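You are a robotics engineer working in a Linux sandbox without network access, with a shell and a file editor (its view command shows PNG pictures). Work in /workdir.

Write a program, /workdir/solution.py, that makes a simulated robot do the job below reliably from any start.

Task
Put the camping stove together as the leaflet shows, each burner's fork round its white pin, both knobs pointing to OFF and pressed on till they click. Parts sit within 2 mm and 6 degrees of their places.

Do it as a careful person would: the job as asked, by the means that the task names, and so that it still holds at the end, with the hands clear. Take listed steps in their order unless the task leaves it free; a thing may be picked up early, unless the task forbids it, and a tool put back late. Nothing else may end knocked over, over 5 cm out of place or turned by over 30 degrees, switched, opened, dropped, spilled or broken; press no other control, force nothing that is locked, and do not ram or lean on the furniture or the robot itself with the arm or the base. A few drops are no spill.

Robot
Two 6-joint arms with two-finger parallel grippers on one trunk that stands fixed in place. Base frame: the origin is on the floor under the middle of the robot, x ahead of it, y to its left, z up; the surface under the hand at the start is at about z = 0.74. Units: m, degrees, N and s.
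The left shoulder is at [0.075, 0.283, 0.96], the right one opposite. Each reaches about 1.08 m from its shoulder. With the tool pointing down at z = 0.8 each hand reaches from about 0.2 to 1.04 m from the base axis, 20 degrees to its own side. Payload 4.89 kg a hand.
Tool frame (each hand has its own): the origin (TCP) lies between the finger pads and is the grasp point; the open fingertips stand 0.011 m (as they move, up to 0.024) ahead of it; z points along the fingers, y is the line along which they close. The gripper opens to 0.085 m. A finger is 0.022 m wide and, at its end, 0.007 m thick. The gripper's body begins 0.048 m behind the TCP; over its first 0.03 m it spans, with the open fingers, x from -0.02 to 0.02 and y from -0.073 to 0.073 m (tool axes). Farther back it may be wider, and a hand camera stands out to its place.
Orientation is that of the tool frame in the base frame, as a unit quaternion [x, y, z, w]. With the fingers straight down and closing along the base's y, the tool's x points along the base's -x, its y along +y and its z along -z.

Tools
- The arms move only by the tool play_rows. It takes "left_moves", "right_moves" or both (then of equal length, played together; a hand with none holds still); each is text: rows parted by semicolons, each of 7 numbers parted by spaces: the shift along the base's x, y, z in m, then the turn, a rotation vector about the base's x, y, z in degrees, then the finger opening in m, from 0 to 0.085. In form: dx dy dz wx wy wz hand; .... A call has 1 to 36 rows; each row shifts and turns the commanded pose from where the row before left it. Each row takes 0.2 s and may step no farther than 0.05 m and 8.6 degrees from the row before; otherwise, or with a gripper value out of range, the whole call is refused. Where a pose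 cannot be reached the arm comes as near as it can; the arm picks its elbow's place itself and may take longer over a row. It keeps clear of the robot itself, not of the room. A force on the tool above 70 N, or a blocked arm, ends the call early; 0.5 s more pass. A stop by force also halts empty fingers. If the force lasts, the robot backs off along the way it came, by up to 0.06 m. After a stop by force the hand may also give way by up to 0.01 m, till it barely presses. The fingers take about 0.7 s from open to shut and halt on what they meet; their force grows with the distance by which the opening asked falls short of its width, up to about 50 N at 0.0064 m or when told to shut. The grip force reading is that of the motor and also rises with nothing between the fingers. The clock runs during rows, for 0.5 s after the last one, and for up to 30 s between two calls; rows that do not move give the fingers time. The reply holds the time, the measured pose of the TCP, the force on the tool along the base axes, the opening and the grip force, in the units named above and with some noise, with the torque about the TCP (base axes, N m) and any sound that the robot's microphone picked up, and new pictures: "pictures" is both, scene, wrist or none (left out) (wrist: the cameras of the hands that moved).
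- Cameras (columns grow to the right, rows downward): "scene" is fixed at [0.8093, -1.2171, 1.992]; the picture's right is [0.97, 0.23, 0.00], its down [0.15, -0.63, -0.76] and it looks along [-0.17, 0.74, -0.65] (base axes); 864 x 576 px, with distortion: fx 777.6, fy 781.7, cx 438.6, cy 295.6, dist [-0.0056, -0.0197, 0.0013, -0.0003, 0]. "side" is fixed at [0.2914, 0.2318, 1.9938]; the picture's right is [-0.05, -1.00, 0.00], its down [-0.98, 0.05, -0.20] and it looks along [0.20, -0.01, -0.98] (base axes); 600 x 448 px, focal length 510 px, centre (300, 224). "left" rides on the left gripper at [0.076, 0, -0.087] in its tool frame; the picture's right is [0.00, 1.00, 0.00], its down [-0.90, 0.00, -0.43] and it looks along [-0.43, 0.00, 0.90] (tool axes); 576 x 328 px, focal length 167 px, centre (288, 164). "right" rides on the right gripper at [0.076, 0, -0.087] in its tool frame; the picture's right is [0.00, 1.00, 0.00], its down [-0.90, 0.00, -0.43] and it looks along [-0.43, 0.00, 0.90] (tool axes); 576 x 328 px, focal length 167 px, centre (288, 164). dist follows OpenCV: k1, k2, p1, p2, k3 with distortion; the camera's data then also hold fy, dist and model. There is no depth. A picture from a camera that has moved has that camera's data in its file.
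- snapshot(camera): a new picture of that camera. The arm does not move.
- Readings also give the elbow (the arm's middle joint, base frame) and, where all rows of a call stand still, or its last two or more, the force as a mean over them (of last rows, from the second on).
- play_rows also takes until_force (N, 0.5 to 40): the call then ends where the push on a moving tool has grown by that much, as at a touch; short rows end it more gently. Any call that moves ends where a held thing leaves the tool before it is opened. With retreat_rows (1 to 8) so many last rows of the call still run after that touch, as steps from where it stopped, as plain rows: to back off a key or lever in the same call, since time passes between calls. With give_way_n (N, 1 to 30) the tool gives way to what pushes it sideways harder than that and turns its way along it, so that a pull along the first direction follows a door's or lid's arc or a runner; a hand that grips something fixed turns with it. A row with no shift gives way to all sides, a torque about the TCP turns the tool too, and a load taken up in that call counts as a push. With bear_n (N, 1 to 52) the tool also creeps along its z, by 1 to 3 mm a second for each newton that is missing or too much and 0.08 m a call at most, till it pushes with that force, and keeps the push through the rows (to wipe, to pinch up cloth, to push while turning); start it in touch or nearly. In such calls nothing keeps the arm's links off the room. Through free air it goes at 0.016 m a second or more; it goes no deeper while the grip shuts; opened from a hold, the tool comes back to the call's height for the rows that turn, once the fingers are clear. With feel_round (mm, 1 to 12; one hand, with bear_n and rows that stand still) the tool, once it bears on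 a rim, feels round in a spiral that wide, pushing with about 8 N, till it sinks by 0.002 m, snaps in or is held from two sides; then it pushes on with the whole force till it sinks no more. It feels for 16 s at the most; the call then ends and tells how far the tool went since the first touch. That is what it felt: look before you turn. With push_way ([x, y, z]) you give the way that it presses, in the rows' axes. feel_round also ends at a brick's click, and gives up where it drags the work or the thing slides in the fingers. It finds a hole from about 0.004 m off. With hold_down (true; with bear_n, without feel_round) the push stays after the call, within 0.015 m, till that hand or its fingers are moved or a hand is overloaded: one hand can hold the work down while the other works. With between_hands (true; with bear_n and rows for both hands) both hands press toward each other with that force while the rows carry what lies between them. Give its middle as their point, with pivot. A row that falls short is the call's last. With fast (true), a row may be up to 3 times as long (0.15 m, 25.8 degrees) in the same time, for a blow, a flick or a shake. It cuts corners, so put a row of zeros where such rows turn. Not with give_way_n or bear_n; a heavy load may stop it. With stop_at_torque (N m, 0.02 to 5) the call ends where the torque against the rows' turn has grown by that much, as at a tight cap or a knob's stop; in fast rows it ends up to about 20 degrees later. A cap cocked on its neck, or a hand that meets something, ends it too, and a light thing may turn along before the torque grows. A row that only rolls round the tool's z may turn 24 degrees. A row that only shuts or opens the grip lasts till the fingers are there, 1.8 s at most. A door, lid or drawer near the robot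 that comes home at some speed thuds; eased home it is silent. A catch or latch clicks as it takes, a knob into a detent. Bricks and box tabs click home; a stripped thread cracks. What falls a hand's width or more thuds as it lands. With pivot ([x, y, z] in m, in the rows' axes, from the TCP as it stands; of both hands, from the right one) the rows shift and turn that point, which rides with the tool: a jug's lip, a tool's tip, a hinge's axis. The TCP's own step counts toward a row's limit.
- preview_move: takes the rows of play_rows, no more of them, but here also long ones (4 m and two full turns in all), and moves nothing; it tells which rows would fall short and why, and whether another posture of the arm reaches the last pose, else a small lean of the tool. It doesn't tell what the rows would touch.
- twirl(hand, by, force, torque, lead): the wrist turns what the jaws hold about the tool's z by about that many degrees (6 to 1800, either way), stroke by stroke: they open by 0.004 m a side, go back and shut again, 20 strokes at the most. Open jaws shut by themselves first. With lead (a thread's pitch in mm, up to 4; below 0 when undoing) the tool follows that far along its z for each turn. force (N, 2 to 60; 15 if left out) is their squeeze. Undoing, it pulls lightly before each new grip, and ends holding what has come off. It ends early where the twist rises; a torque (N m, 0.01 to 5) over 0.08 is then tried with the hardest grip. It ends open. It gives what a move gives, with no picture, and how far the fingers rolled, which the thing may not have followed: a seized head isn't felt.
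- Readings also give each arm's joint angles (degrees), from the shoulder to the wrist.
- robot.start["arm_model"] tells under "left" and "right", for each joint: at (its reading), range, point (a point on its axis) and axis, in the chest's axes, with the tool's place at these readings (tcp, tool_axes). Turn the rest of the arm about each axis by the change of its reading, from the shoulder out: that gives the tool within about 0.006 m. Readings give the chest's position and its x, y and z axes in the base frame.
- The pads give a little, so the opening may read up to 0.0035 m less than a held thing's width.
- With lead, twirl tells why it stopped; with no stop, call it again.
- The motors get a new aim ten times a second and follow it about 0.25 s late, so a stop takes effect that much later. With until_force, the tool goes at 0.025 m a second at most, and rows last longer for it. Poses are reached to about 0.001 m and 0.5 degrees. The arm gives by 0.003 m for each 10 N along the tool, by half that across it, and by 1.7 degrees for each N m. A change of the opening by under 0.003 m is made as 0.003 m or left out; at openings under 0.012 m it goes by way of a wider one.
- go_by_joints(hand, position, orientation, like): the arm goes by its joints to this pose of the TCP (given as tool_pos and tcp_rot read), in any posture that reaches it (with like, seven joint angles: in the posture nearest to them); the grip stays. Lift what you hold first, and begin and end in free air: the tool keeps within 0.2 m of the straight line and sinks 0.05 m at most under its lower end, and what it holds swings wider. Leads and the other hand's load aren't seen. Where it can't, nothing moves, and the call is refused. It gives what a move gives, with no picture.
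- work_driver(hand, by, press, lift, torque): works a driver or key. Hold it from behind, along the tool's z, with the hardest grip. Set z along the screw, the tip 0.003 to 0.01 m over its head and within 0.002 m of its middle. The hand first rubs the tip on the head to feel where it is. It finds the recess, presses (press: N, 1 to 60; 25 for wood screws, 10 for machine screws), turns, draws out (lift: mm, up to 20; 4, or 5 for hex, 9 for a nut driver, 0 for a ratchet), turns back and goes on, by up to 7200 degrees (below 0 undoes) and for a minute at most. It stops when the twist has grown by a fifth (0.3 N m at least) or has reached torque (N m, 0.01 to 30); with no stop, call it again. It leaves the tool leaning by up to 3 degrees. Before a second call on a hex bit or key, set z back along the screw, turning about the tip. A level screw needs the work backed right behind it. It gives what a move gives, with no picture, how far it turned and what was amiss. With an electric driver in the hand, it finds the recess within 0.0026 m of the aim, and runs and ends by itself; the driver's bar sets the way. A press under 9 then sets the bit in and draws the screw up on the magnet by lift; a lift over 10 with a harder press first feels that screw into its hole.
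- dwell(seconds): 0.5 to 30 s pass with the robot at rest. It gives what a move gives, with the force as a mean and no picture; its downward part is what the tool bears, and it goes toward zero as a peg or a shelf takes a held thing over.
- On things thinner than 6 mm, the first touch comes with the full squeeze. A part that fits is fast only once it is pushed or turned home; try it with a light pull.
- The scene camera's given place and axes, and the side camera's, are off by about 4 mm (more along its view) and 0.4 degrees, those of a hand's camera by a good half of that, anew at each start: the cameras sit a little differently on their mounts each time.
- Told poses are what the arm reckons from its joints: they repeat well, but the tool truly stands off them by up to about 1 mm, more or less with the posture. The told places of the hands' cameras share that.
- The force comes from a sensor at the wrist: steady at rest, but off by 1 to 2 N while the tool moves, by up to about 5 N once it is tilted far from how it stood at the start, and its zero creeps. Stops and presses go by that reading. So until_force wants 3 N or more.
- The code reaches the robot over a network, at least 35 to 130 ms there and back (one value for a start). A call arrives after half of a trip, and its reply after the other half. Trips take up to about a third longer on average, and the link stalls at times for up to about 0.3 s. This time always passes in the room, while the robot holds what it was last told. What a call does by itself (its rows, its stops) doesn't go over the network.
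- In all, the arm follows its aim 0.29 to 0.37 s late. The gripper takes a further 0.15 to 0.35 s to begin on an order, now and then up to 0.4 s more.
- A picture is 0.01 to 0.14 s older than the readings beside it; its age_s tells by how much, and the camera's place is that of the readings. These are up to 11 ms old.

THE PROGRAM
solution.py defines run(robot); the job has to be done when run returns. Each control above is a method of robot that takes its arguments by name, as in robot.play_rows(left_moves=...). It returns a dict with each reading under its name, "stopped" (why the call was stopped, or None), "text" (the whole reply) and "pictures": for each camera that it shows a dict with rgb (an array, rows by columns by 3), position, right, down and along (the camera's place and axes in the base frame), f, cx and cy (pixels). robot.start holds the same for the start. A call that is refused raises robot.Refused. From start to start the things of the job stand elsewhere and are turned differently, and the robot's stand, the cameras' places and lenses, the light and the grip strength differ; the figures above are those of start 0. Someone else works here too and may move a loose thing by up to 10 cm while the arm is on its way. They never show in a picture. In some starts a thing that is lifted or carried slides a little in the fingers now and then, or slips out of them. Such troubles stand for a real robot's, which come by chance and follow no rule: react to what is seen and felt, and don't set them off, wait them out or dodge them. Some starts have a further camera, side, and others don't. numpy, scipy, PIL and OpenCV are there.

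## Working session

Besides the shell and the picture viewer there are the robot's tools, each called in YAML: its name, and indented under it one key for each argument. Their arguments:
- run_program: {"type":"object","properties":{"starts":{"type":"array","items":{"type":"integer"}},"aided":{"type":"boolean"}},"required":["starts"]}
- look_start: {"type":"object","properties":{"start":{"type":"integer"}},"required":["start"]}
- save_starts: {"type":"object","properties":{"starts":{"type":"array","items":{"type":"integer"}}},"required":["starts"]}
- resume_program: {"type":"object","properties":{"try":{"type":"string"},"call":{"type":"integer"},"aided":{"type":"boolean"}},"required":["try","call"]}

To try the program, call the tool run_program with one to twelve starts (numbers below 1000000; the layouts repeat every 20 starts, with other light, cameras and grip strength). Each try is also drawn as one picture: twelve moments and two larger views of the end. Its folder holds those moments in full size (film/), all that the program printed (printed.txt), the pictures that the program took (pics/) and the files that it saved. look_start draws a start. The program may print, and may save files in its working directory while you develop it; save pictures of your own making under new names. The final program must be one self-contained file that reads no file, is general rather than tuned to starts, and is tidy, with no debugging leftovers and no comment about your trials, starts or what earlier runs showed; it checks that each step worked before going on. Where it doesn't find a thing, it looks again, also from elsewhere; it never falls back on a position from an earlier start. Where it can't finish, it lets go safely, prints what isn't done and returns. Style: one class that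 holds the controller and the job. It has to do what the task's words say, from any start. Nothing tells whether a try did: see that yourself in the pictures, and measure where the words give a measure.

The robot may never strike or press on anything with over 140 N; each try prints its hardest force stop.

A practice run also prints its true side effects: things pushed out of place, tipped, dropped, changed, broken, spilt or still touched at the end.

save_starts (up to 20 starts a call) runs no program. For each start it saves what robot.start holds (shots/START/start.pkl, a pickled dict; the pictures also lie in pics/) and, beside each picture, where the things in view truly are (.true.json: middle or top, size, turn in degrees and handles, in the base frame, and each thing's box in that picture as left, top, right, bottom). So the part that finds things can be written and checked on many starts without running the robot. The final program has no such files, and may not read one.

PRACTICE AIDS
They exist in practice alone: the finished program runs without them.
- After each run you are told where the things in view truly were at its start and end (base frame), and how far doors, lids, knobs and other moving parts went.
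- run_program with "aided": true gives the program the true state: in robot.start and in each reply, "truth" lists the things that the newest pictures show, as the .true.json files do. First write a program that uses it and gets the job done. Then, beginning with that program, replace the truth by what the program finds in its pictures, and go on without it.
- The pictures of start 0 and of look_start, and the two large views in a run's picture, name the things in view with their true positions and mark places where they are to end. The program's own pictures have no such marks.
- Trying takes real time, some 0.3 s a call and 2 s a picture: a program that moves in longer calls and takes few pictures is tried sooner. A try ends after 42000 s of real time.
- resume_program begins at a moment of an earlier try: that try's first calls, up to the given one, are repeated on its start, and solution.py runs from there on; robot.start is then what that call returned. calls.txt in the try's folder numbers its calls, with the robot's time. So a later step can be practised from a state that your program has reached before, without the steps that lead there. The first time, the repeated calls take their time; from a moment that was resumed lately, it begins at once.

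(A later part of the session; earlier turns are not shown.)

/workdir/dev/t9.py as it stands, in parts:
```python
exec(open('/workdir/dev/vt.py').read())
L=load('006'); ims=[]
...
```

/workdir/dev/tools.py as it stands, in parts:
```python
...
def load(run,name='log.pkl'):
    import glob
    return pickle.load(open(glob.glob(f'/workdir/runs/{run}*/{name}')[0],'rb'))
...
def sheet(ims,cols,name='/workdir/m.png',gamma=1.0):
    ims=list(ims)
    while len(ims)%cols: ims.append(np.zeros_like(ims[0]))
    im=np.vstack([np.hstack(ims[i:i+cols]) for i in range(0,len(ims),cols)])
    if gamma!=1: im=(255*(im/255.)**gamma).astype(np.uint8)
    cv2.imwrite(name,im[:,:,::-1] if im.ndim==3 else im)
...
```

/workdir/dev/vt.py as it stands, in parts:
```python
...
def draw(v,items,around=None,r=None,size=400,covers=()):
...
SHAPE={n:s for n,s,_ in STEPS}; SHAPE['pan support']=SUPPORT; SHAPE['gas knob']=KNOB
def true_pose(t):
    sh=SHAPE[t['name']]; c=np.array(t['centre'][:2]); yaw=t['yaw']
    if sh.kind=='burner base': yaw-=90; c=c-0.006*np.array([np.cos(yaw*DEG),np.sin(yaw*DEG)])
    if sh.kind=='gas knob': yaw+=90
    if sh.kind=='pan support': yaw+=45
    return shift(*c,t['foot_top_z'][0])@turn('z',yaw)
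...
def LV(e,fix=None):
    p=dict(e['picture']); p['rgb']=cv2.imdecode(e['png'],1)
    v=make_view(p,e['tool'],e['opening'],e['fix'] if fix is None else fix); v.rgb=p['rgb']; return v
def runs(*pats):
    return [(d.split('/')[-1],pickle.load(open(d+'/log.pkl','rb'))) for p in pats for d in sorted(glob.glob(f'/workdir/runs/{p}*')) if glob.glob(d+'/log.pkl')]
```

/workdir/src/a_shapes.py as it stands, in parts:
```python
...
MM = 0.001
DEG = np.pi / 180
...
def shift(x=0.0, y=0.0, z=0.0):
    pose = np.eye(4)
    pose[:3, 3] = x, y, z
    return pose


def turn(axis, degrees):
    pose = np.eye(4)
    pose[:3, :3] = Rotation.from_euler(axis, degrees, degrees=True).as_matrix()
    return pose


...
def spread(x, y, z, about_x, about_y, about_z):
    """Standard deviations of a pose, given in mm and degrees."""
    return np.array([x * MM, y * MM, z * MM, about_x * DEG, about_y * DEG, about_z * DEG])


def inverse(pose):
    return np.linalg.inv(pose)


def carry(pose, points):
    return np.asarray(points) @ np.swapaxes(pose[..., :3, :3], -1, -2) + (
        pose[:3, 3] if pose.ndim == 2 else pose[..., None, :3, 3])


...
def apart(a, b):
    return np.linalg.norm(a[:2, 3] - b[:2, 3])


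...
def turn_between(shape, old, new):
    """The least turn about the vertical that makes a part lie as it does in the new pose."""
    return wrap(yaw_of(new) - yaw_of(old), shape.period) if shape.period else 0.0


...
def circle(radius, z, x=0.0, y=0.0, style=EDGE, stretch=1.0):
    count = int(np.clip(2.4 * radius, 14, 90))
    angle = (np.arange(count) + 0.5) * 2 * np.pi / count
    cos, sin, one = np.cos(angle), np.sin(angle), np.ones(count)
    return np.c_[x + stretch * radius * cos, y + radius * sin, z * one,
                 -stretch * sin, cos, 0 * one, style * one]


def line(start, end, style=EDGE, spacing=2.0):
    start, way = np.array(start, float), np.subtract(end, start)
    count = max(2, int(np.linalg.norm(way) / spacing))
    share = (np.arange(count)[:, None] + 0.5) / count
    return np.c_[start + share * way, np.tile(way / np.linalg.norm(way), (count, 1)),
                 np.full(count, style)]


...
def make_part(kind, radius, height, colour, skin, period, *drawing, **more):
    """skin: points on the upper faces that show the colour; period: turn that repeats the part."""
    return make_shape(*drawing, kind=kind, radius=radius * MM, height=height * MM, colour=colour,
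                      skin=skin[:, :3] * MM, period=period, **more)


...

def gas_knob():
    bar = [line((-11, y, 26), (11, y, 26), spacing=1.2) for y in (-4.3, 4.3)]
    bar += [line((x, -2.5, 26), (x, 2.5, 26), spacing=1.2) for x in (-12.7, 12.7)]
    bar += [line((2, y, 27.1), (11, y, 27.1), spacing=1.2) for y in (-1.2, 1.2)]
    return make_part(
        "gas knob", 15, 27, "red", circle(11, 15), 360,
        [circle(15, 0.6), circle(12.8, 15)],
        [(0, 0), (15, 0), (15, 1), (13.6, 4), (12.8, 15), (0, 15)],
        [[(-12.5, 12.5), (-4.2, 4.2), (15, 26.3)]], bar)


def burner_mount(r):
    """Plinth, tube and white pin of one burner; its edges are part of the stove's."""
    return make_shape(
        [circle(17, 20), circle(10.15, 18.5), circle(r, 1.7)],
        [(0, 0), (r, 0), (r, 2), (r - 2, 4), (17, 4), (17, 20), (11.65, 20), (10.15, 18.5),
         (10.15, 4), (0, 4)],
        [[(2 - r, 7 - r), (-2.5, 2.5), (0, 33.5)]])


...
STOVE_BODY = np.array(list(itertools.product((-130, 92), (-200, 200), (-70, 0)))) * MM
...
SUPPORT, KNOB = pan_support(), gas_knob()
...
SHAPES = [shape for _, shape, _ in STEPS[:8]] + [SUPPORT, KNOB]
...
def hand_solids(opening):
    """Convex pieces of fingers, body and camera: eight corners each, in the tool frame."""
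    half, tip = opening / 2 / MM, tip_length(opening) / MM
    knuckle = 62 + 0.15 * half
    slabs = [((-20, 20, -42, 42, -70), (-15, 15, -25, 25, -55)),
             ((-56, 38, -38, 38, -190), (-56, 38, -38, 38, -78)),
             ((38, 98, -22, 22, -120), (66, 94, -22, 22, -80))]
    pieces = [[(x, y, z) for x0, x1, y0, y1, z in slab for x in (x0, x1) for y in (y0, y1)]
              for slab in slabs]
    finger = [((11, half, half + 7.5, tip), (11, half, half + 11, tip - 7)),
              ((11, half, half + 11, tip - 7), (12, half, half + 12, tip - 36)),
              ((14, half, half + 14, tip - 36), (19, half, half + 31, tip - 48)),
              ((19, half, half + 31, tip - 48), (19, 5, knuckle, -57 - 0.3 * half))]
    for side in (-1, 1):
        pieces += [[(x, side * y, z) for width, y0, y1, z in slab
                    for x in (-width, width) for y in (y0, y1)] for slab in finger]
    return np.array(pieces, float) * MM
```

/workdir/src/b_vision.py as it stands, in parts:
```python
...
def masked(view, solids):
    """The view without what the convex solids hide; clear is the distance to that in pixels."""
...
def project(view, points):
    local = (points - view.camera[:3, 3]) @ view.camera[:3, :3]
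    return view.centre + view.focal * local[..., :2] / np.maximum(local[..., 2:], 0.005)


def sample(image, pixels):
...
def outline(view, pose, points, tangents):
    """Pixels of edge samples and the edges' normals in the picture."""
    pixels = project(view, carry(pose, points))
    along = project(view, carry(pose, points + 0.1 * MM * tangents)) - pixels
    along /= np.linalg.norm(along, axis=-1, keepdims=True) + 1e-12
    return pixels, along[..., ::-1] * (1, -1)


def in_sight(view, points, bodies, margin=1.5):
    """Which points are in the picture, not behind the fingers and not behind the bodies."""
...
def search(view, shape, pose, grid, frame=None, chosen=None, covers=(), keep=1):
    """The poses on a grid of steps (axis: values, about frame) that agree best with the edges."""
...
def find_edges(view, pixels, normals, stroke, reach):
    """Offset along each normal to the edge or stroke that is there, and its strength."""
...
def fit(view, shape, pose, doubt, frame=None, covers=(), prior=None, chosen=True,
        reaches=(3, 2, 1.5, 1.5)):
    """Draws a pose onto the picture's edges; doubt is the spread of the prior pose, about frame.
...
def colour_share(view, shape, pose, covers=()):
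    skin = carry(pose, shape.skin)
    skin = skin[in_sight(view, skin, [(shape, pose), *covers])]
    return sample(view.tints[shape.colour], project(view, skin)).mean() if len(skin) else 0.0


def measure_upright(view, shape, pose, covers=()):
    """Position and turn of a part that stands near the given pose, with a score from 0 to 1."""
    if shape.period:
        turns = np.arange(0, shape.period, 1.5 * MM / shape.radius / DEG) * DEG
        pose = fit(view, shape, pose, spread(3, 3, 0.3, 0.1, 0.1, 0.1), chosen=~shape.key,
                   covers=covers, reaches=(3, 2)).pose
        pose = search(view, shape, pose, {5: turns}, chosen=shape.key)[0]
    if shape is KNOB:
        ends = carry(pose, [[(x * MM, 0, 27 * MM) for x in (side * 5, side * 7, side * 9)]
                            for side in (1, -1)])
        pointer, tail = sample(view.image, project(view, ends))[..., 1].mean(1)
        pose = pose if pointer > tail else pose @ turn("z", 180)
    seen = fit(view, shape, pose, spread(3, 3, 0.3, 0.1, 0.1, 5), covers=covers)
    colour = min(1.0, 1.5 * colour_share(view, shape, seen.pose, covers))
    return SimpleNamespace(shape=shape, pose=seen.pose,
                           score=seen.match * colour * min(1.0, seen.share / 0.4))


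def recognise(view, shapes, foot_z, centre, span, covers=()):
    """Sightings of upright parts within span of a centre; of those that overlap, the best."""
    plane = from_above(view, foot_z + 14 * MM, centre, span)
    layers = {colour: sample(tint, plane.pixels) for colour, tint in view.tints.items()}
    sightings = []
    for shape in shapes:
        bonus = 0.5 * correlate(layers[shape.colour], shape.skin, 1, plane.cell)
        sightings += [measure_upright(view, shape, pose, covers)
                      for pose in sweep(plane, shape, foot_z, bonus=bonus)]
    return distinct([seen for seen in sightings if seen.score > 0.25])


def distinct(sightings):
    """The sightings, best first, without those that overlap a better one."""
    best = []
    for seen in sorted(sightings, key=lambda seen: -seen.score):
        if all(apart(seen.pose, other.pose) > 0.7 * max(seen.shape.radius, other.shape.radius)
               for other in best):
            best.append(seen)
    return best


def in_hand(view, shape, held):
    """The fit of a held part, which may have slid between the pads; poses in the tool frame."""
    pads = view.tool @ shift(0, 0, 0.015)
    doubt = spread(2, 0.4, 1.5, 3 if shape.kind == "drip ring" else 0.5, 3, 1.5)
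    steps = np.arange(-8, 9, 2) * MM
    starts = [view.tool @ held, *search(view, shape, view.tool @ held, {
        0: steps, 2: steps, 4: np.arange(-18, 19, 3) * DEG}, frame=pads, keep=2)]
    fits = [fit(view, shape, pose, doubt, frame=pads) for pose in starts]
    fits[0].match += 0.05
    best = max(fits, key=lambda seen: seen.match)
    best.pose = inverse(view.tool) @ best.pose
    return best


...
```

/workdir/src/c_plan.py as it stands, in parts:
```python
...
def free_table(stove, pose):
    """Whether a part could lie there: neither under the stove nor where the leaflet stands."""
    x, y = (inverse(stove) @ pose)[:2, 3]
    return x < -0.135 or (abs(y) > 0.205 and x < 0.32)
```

View /workdir/m.png

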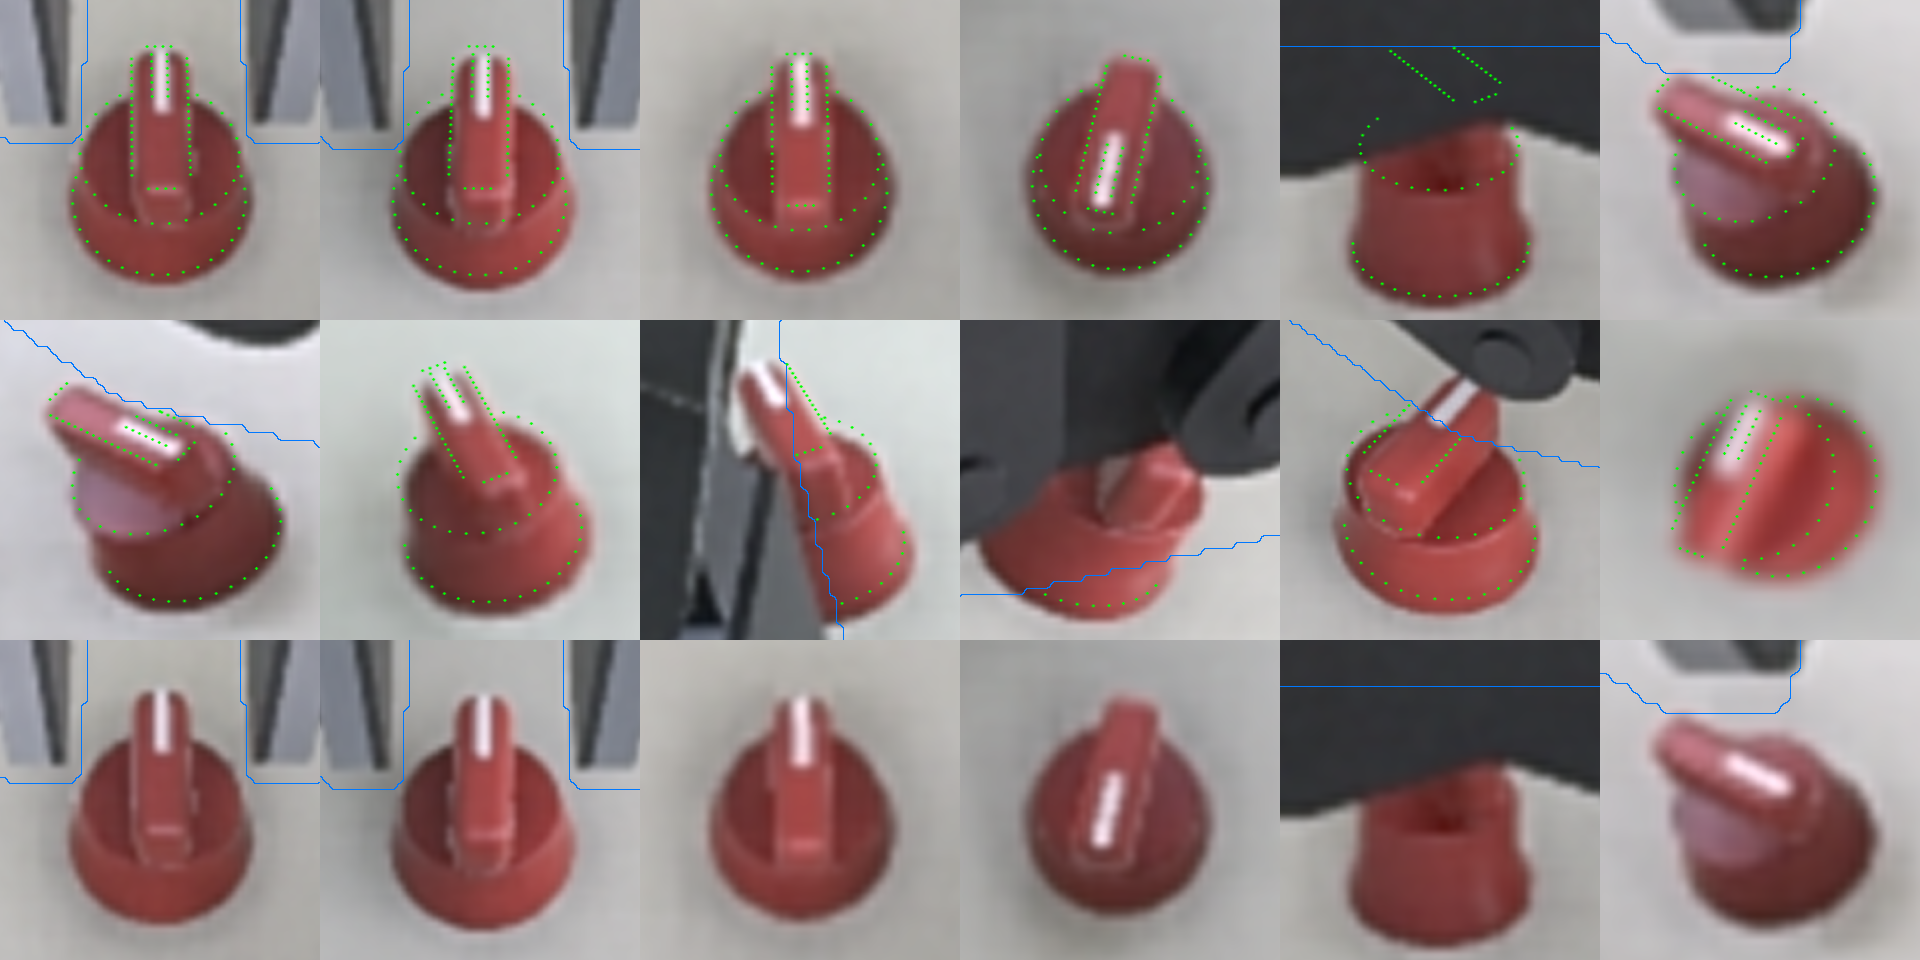

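```bash
cd /workdir; cat > dev/refit.py <<'E'
exec(open('/workdir/dev/vt.py').read())
def refit(build,p0,groups,names,sig=None):
    """groups: list of (pose,[views]); shared x,y,yaw per group; build(params)->shape"""
    n=len(p0); x=np.r_[p0,np.zeros(3*len(groups))]
    def poses(x): return [g[0]@shift(x[n+3*i]*MM,x[n+3*i+1]*MM,0)@turn('z',x[n+3*i+2]) for i,g in enumerate(groups)]
    for reach in (3,2,1.5,1.5):
        sh=build(x[:n]); obs=[]
        for i,(P,(g,views)) in enumerate(zip(poses(x),groups)):
            for v in views:
                s=in_sight(v,carry(P,sh.points),[(sh,P)],4)
                if s.sum()<10: continue
                px,nr=outline(v,P,sh.points[s],sh.tangents[s]); o,st=find_edges(v,px,nr,sh.stroke[s],reach)
                obs.append((i,v,s,px+o[:,None]*nr,nr,np.sqrt(st)))
        def res(x):
            sh=build(x[:n]); Ps=poses(x)
            return np.concatenate([w*((project(v,carry(Ps[i],sh.points[s]))-e)*nr).sum(1) for i,v,s,e,nr,w in obs]+[(x[:n]-p0)*0.3,x[n:]*0.3])
        o=least_squares(res,x,loss='cauchy',f_scale=0.4); x=o.x
    sd=np.sqrt(np.diag(np.linalg.inv(o.jac.T@o.jac)))*0.5
    for k,a,b,c in zip(names,p0,x,sd): print('%s %.2f -> %.2f (%.2f)'%(k,a,b,c))
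    print(x[n:].reshape(-1,3),len(obs),np.median(abs(o.fun)))
    return x[:n],poses(x)
def circ(r,z,n=36):
    a=(np.arange(n)+.5)*2*np.pi/n; return np.c_[r*np.cos(a),r*np.sin(a),z+0*a,-np.sin(a),np.cos(a),0*a,0*a]
def seg(a,b,n):
    a=np.array(a,float); w=np.subtract(b,a); s=(np.arange(n)[:,None]+.5)/n
    return np.c_[a+s*w,np.tile(w/np.linalg.norm(w),(n,1)),np.zeros(n)]
E
cat > dev/t10.py <<'E'
exec(open('/workdir/dev/refit.py').read())
L=load('006')
K1=shift(0.629,0.479,0.7395)@turn('z',35); K2=shift(0.510,-0.071,0.7395)@turn('z',-19)
def good(v,K): return np.linalg.norm(v.camera[:3,3]-K[:3,3])<0.26 and in_sight(v,carry(K,KNOB.points),[],12).all()
V1=[v for v in (LV(e) for e in L[6:90]) if good(v,K1)]; V2=[v for v in (LV(e) for e in L[6:100]) if good(v,K2)]
print(len(V1),len(V2))
def build(p):
    fr,fz,sr,sz,bw,bz,bl,blz,sw,sz2=p
    bar=[seg((-10,y,bz),(10,y,bz),16) for y in(-bw,bw)]+[seg((x,-2.5,blz),(x,2.5,blz),4) for x in(-bl,bl)]+[seg((3,y,sz2),(10,y,sz2),6) for y in(-sw,sw)]
    return make_part('gas knob',15,27,'red',circle(11,15),360,[circ(fr,fz),circ(sr,sz)],[(0,fz-.5),(fr,fz-.5),(fr,fz),(fr-1.4,4),(sr,sz),(0,sz)],[[(-bl+.2,bl-.2),(-bw+.1,bw-.1),(15,min(bz,blz)+.2)]],bar)
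p,Ps=refit(build,np.array([15,0.6,12.8,15,4.3,26,12.7,26,1.2,27.1]),[(K1,V1),(K2,V2)],'fr fz sr sz bw bz bl blz sw sz2'.split())
sh=build(p)
ims=[draw(v,[(sh,P)],carry(P,[0,0,0.013]),0.026,size=320) for P,VV in zip(Ps,(V1,V2)) for v in sorted(VV,key=lambda v:np.linalg.norm(v.camera[:3,3]-P[:3,3]))[:6]]
sheet(ims,6)
sheet([draw(LV(L[i]),[],r=1.6) for i in (24,25,55,65,37,91)],2,name='/workdir/m2.png',gamma=0.6)
E
python3 dev/t10.py
```

```text
10 3
fr 15.00 -> 15.92 (0.10)
fz 0.60 -> -0.67 (0.50)
sr 12.80 -> 12.83 (0.06)
sz 15.00 -> 14.16 (0.25)
bw 4.30 -> 4.94 (0.05)
bz 26.00 -> 22.78 (0.54)
bl 12.70 -> 12.66 (0.10)
blz 26.00 -> 24.74 (0.28)
sw 1.20 -> 1.28 (0.06)
sz2 27.10 -> 27.88 (0.70)
[[-0.29 -0.27  0.11]
 [-0.23 -0.22  0.44]] 13 0.18560071578187856
```

View /workdir/m2.png

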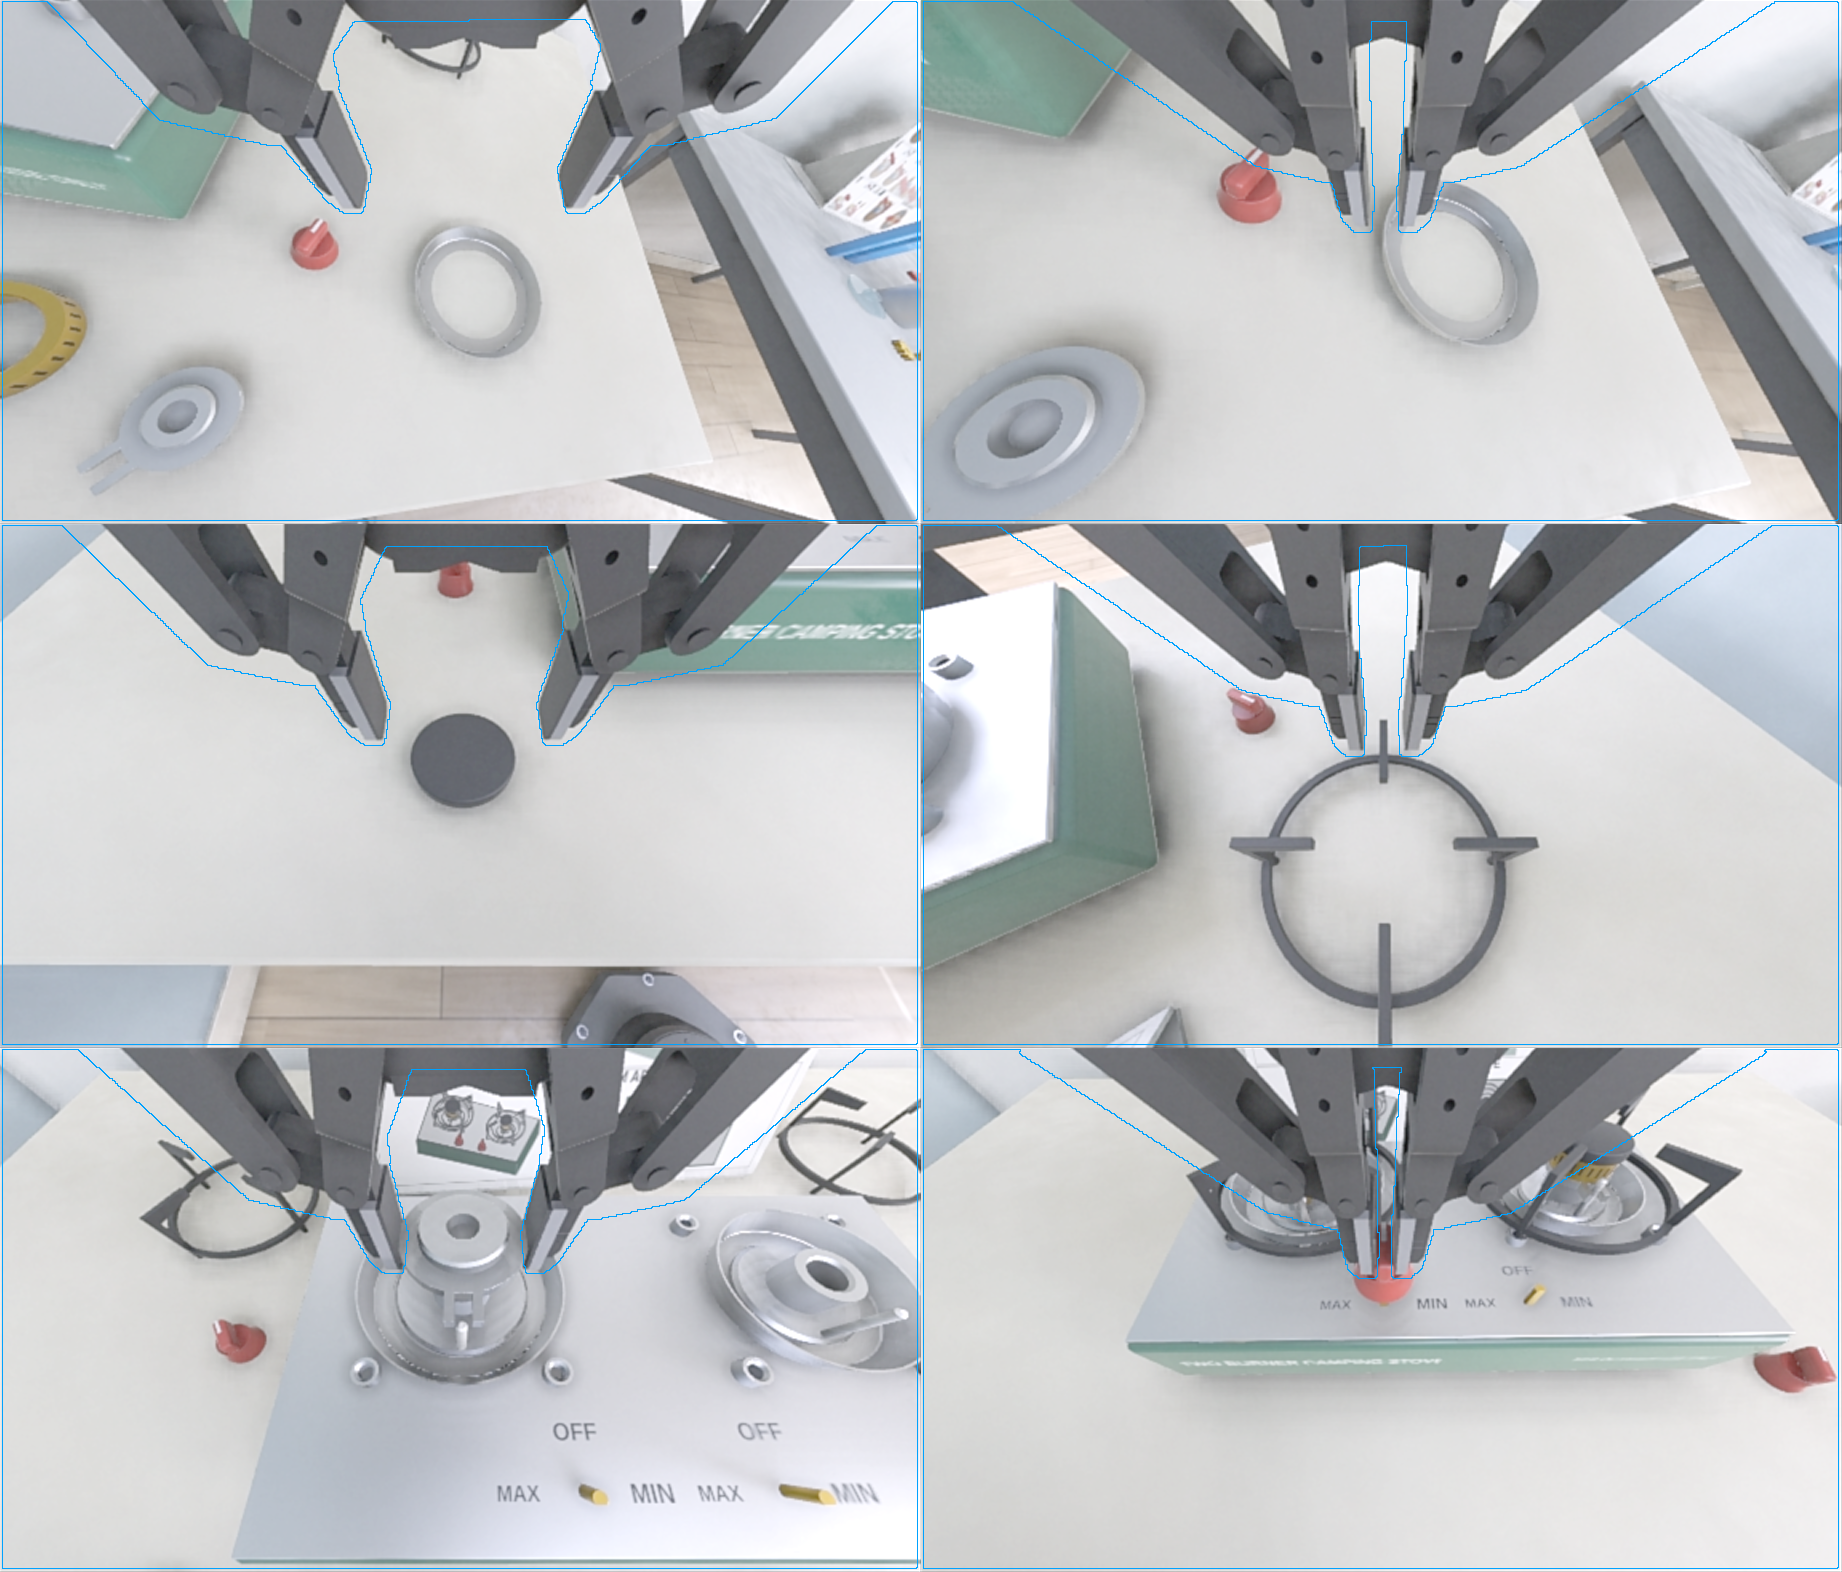

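```bash
cd /workdir; python3 - <<'E'
s=open('src/a_shapes.py').read()
s=s.replace("((-20, 20, -42, 42, -70), (-15, 15, -25, 25, -55))","((-20, 20, -42, 42, -70), (-18, 18, -25, 25, -50))")
a=s.index('def gas_knob'); b=s.index('def burner_mount')
s=s[:a]+'''def gas_knob():
    bar = [line((-10, y, 24), (10, y, 24), spacing=1.2) for y in (-4.8, 4.8)]
    bar += [line((x, -2.5, 24.8), (x, 2.5, 24.8), spacing=1.2) for x in (-12.65, 12.65)]
    bar += [line((3, y, 27.3), (10, y, 27.3), spacing=0.8) for y in (-1.25, 1.25)]
    return make_part(
        "gas knob", 16, 27, "red", circle(10.5, 14.3), 360,
        [circle(15.9, 0), circle(12.85, 14.3)],
        [(0, 0), (15.7, 0), (13.8, 4), (12.7, 14.2), (0, 14.2)],
        [[(-12.4, 12.4), (-4.5, 4.5), (14, 25)]], bar)


'''+s[b:]
open('src/a_shapes.py','w').write(s)
s=open('src/b_vision.py').read()
a=s.index('def measure_upright'); b=s.index('def recognise')
s=s[:a]+'''def measure_upright(view, shape, pose, covers=()):
    """Position and turn of a part that stands near the given pose, with a score from 0 to 1."""
    round_edges = ~shape.key & in_sight(view, carry(pose, shape.points), [(shape, pose), *covers])
    steps = np.arange(-12, 13, 1.5) * MM
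    pose = search(view, shape, pose, {0: steps, 1: steps}, chosen=round_edges)[0]
    if shape.period:
        turns = np.arange(0, shape.period, 1.2 * MM / shape.radius / DEG) * DEG
        pose = fit(view, shape, pose, spread(3, 3, 0.3, 0.1, 0.1, 0.1), chosen=~shape.key,
                   covers=covers, reaches=(2, 1.5)).pose
        pose = search(view, shape, pose, {5: turns}, chosen=shape.key)[0]
    if shape is KNOB:
        ends = carry(pose, [[(x * MM, 0, 27 * MM) for x in (side * 4, side * 6, side * 8)]
                            for side in (1, -1)])
        pointer, tail = sample(view.image, project(view, ends))[..., 1].mean(1)
        pose = pose if pointer > tail else pose @ turn("z", 180)
    seen = fit(view, shape, pose, spread(3, 3, 0.3, 0.1, 0.1, 5), covers=covers)
    colour = min(1.0, 1.5 * colour_share(view, shape, seen.pose, covers))
    return SimpleNamespace(shape=shape, pose=seen.pose,
                           score=seen.match * colour * min(1.0, seen.share / 0.4))


'''+s[b:]
s=s.replace('''    return distinct([seen for seen in sightings if seen.score > 0.25])
''','''    return distinct(sightings)
''')
a=s.index('def distinct'); b=s.index('def in_hand')
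s=s[:a]+'''def distinct(sightings):
    """The fair sightings, best first, without those that overlap a better one."""
    best = []
    for seen in sorted(sightings, key=lambda seen: -seen.score):
        if seen.score > 0.3 and all(
                apart(seen.pose, other.pose) > 0.8 * (seen.shape.radius + other.shape.radius)
                for other in best):
            best.append(seen)
    return best


'''+s[b:]
open('src/b_vision.py','w').write(s)
E
cat > dev/t11.py <<'E'
exec(open('/workdir/dev/vt.py').read())
import collections
NAME={id(s):n for n,s in SHAPE.items()}
good=collections.defaultdict(list); bad=[]; miss=[]; t0=time.time(); n=0
for run,L in runs(*sys.argv[1:]):
  for i,e in enumerate(L):
    if 'scan' not in e['notes'] or not e['truth']: continue
    c,span=e['notes']['scan']; T=[t for t in e['truth'] if t['name'] in SHAPE and t['foot_top_z'][0]<0.745 and t['tilt']<5]; S=e['stove']; n+=1
    v=masked(LV(e),[carry(S,STOVE_BODY)])
    F=[f for f in recognise(v,SHAPES,e['table'],c,span) if free_table(S,f.pose)]
    hit=set()
    for f in F:
        t=[t for t in T if SHAPE.get(t['name']) is f.shape and apart(true_pose(t),f.pose)<0.006]
        if t:
            dy=abs(turn_between(f.shape,f.pose,true_pose(t[0])))
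            hit.add(id(t[0])); good[f.shape.kind].append([f.score,apart(true_pose(t[0]),f.pose)*1000,dy])
            if dy>10: print('yaw',run,i,t[0]['name'],round(dy),round(f.score,2),f.pose[:2,3]-c[:2])
        else:
            near=min(T,key=lambda t:apart(true_pose(t),f.pose),default=None)
            bad.append('%.2f %s v%d %s %s %s'%(f.score,run,i,NAME[id(f.shape)],(inverse(S)@f.pose)[:2,3],near and (near['name'],round(float(apart(true_pose(near),f.pose)),3))))
    for t in T:
        if id(t) not in hit:
            P=true_pose(t)
            if in_sight(v,carry(P,SHAPE[t['name']].points),[]).mean()>0.8 and abs(P[:2,3]-c[:2]).max()<span-0.02: miss.append((run,i,t['name'],P[:2,3]-c[:2]))
print(n,(time.time()-t0)/n)
for k,a in good.items(): print(k,len(a),*np.percentile(a,[0,10,50,90,100],axis=0).T)
for b in sorted(bad)[::-1][:30]: print(b)
print(len(bad)); 
for m in miss: print('miss',*m)
E
python3 dev/t11.py 006
```

```text
yaw 006_start0 6 gas knob 135 0.4 [0.2  0.18]
yaw 006_start0 19 gas knob 10 0.57 [ 0.16 -0.1 ]
yaw 006_start0 21 gas knob 12 0.51 [ 0.08 -0.17]
yaw 006_start0 44 gas knob 140 0.44 [ 0.07 -0.12]
yaw 006_start0 80 gas knob 10 0.57 [ 0.16 -0.1 ]
yaw 006_start0 83 gas knob 12 0.56 [0.04 0.11]
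58 0.6727491534989456
flame ring 15 [0.69 0.71 0.78 0.84 0.87] [0.09 0.61 0.96 1.58 1.71] [0. 0. 0. 0. 0.]
burner top 14 [0.73 0.75 0.81 0.93 0.95] [0.14 0.29 1.54 2.3  2.62] [0. 0. 0. 0. 0.]
gas knob 32 [0.4  0.49 0.62 0.75 0.76] [0.19 0.43 1.07 1.85 2.14] [  0.12   0.31   3.18  12.13 140.4 ]
drip ring 7 [0.67 0.67 0.68 0.69 0.69] [0.59 0.68 1.38 1.65 1.74] [0. 0. 0. 0. 0.]
pan support 7 [0.54 0.54 0.65 0.68 0.7 ] [0.29 0.34 0.51 1.93 2.  ] [0.06 0.15 0.38 0.39 0.4 ]
burner base 10 [0.53 0.54 0.58 0.64 0.65] [0.63 0.64 0.99 1.93 1.94] [0.28 0.33 0.46 0.67 0.74]
0.44 006_start0 v79 large burner top [-0.33  0.01] ('gas knob', 0.347)
0.44 006_start0 v123 small burner top [-0.31 -0.34] ('gas knob', 0.435)
0.43 006_start0 v107 large burner top [-0.34  0.01] ('gas knob', 0.107)
0.42 006_start0 v76 small burner top [-0.31 -0.2 ] ('gas knob', 0.191)
0.41 006_start0 v113 small burner top [-0.33  0.01] ('gas knob', 0.098)
0.37 006_start0 v19 small burner base [0.06 0.47] ('large burner base', 0.006)
0.34 006_start0 v120 small burner top [-0.3  0.2] ('gas knob', 0.103)
0.33 006_start0 v124 small burner top [ 0.16 -0.65] ('gas knob', 0.87)
0.32 006_start0 v7 small burner base [0.06 0.47] ('large burner base', 0.007)
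0.32 006_start0 v29 small burner top [-0.33  0.44] ('small drip ring', 0.172)
0.31 006_start0 v84 small burner top [ 0.02 -0.66] ('gas knob', 0.414)
0.31 006_start0 v23 small burner base [ 0.28 -0.38] ('pan support', 0.08)
0.31 006_start0 v122 large burner top [-0.34 -0.14] ('gas knob', 0.246)
0.31 006_start0 v117 small burner top [-0.31 -0.33] ('gas knob', 0.425)
0.31 006_start0 v111 small burner top [-0.31 -0.33] ('gas knob', 0.427)
0.30 006_start0 v16 small burner top [ 0.02 -0.66] ('large drip ring', 0.304)
0.30 006_start0 v119 large burner top [-0.34 -0.  ] ('gas knob', 0.115)
0.30 006_start0 v112 small burner top [ 0.02 -0.66] ('gas knob', 0.814)
18
miss 006_start0 107 gas knob [-0.07 -0.  ]
miss 006_start0 110 gas knob [-0.07  0.2 ]
miss 006_start0 113 gas knob [-0.07 -0.  ]
miss 006_start0 116 gas knob [-0.07  0.2 ]
miss 006_start0 119 gas knob [-0.07 -0.  ]
miss 006_start0 122 gas knob [-0.07  0.2 ]
```

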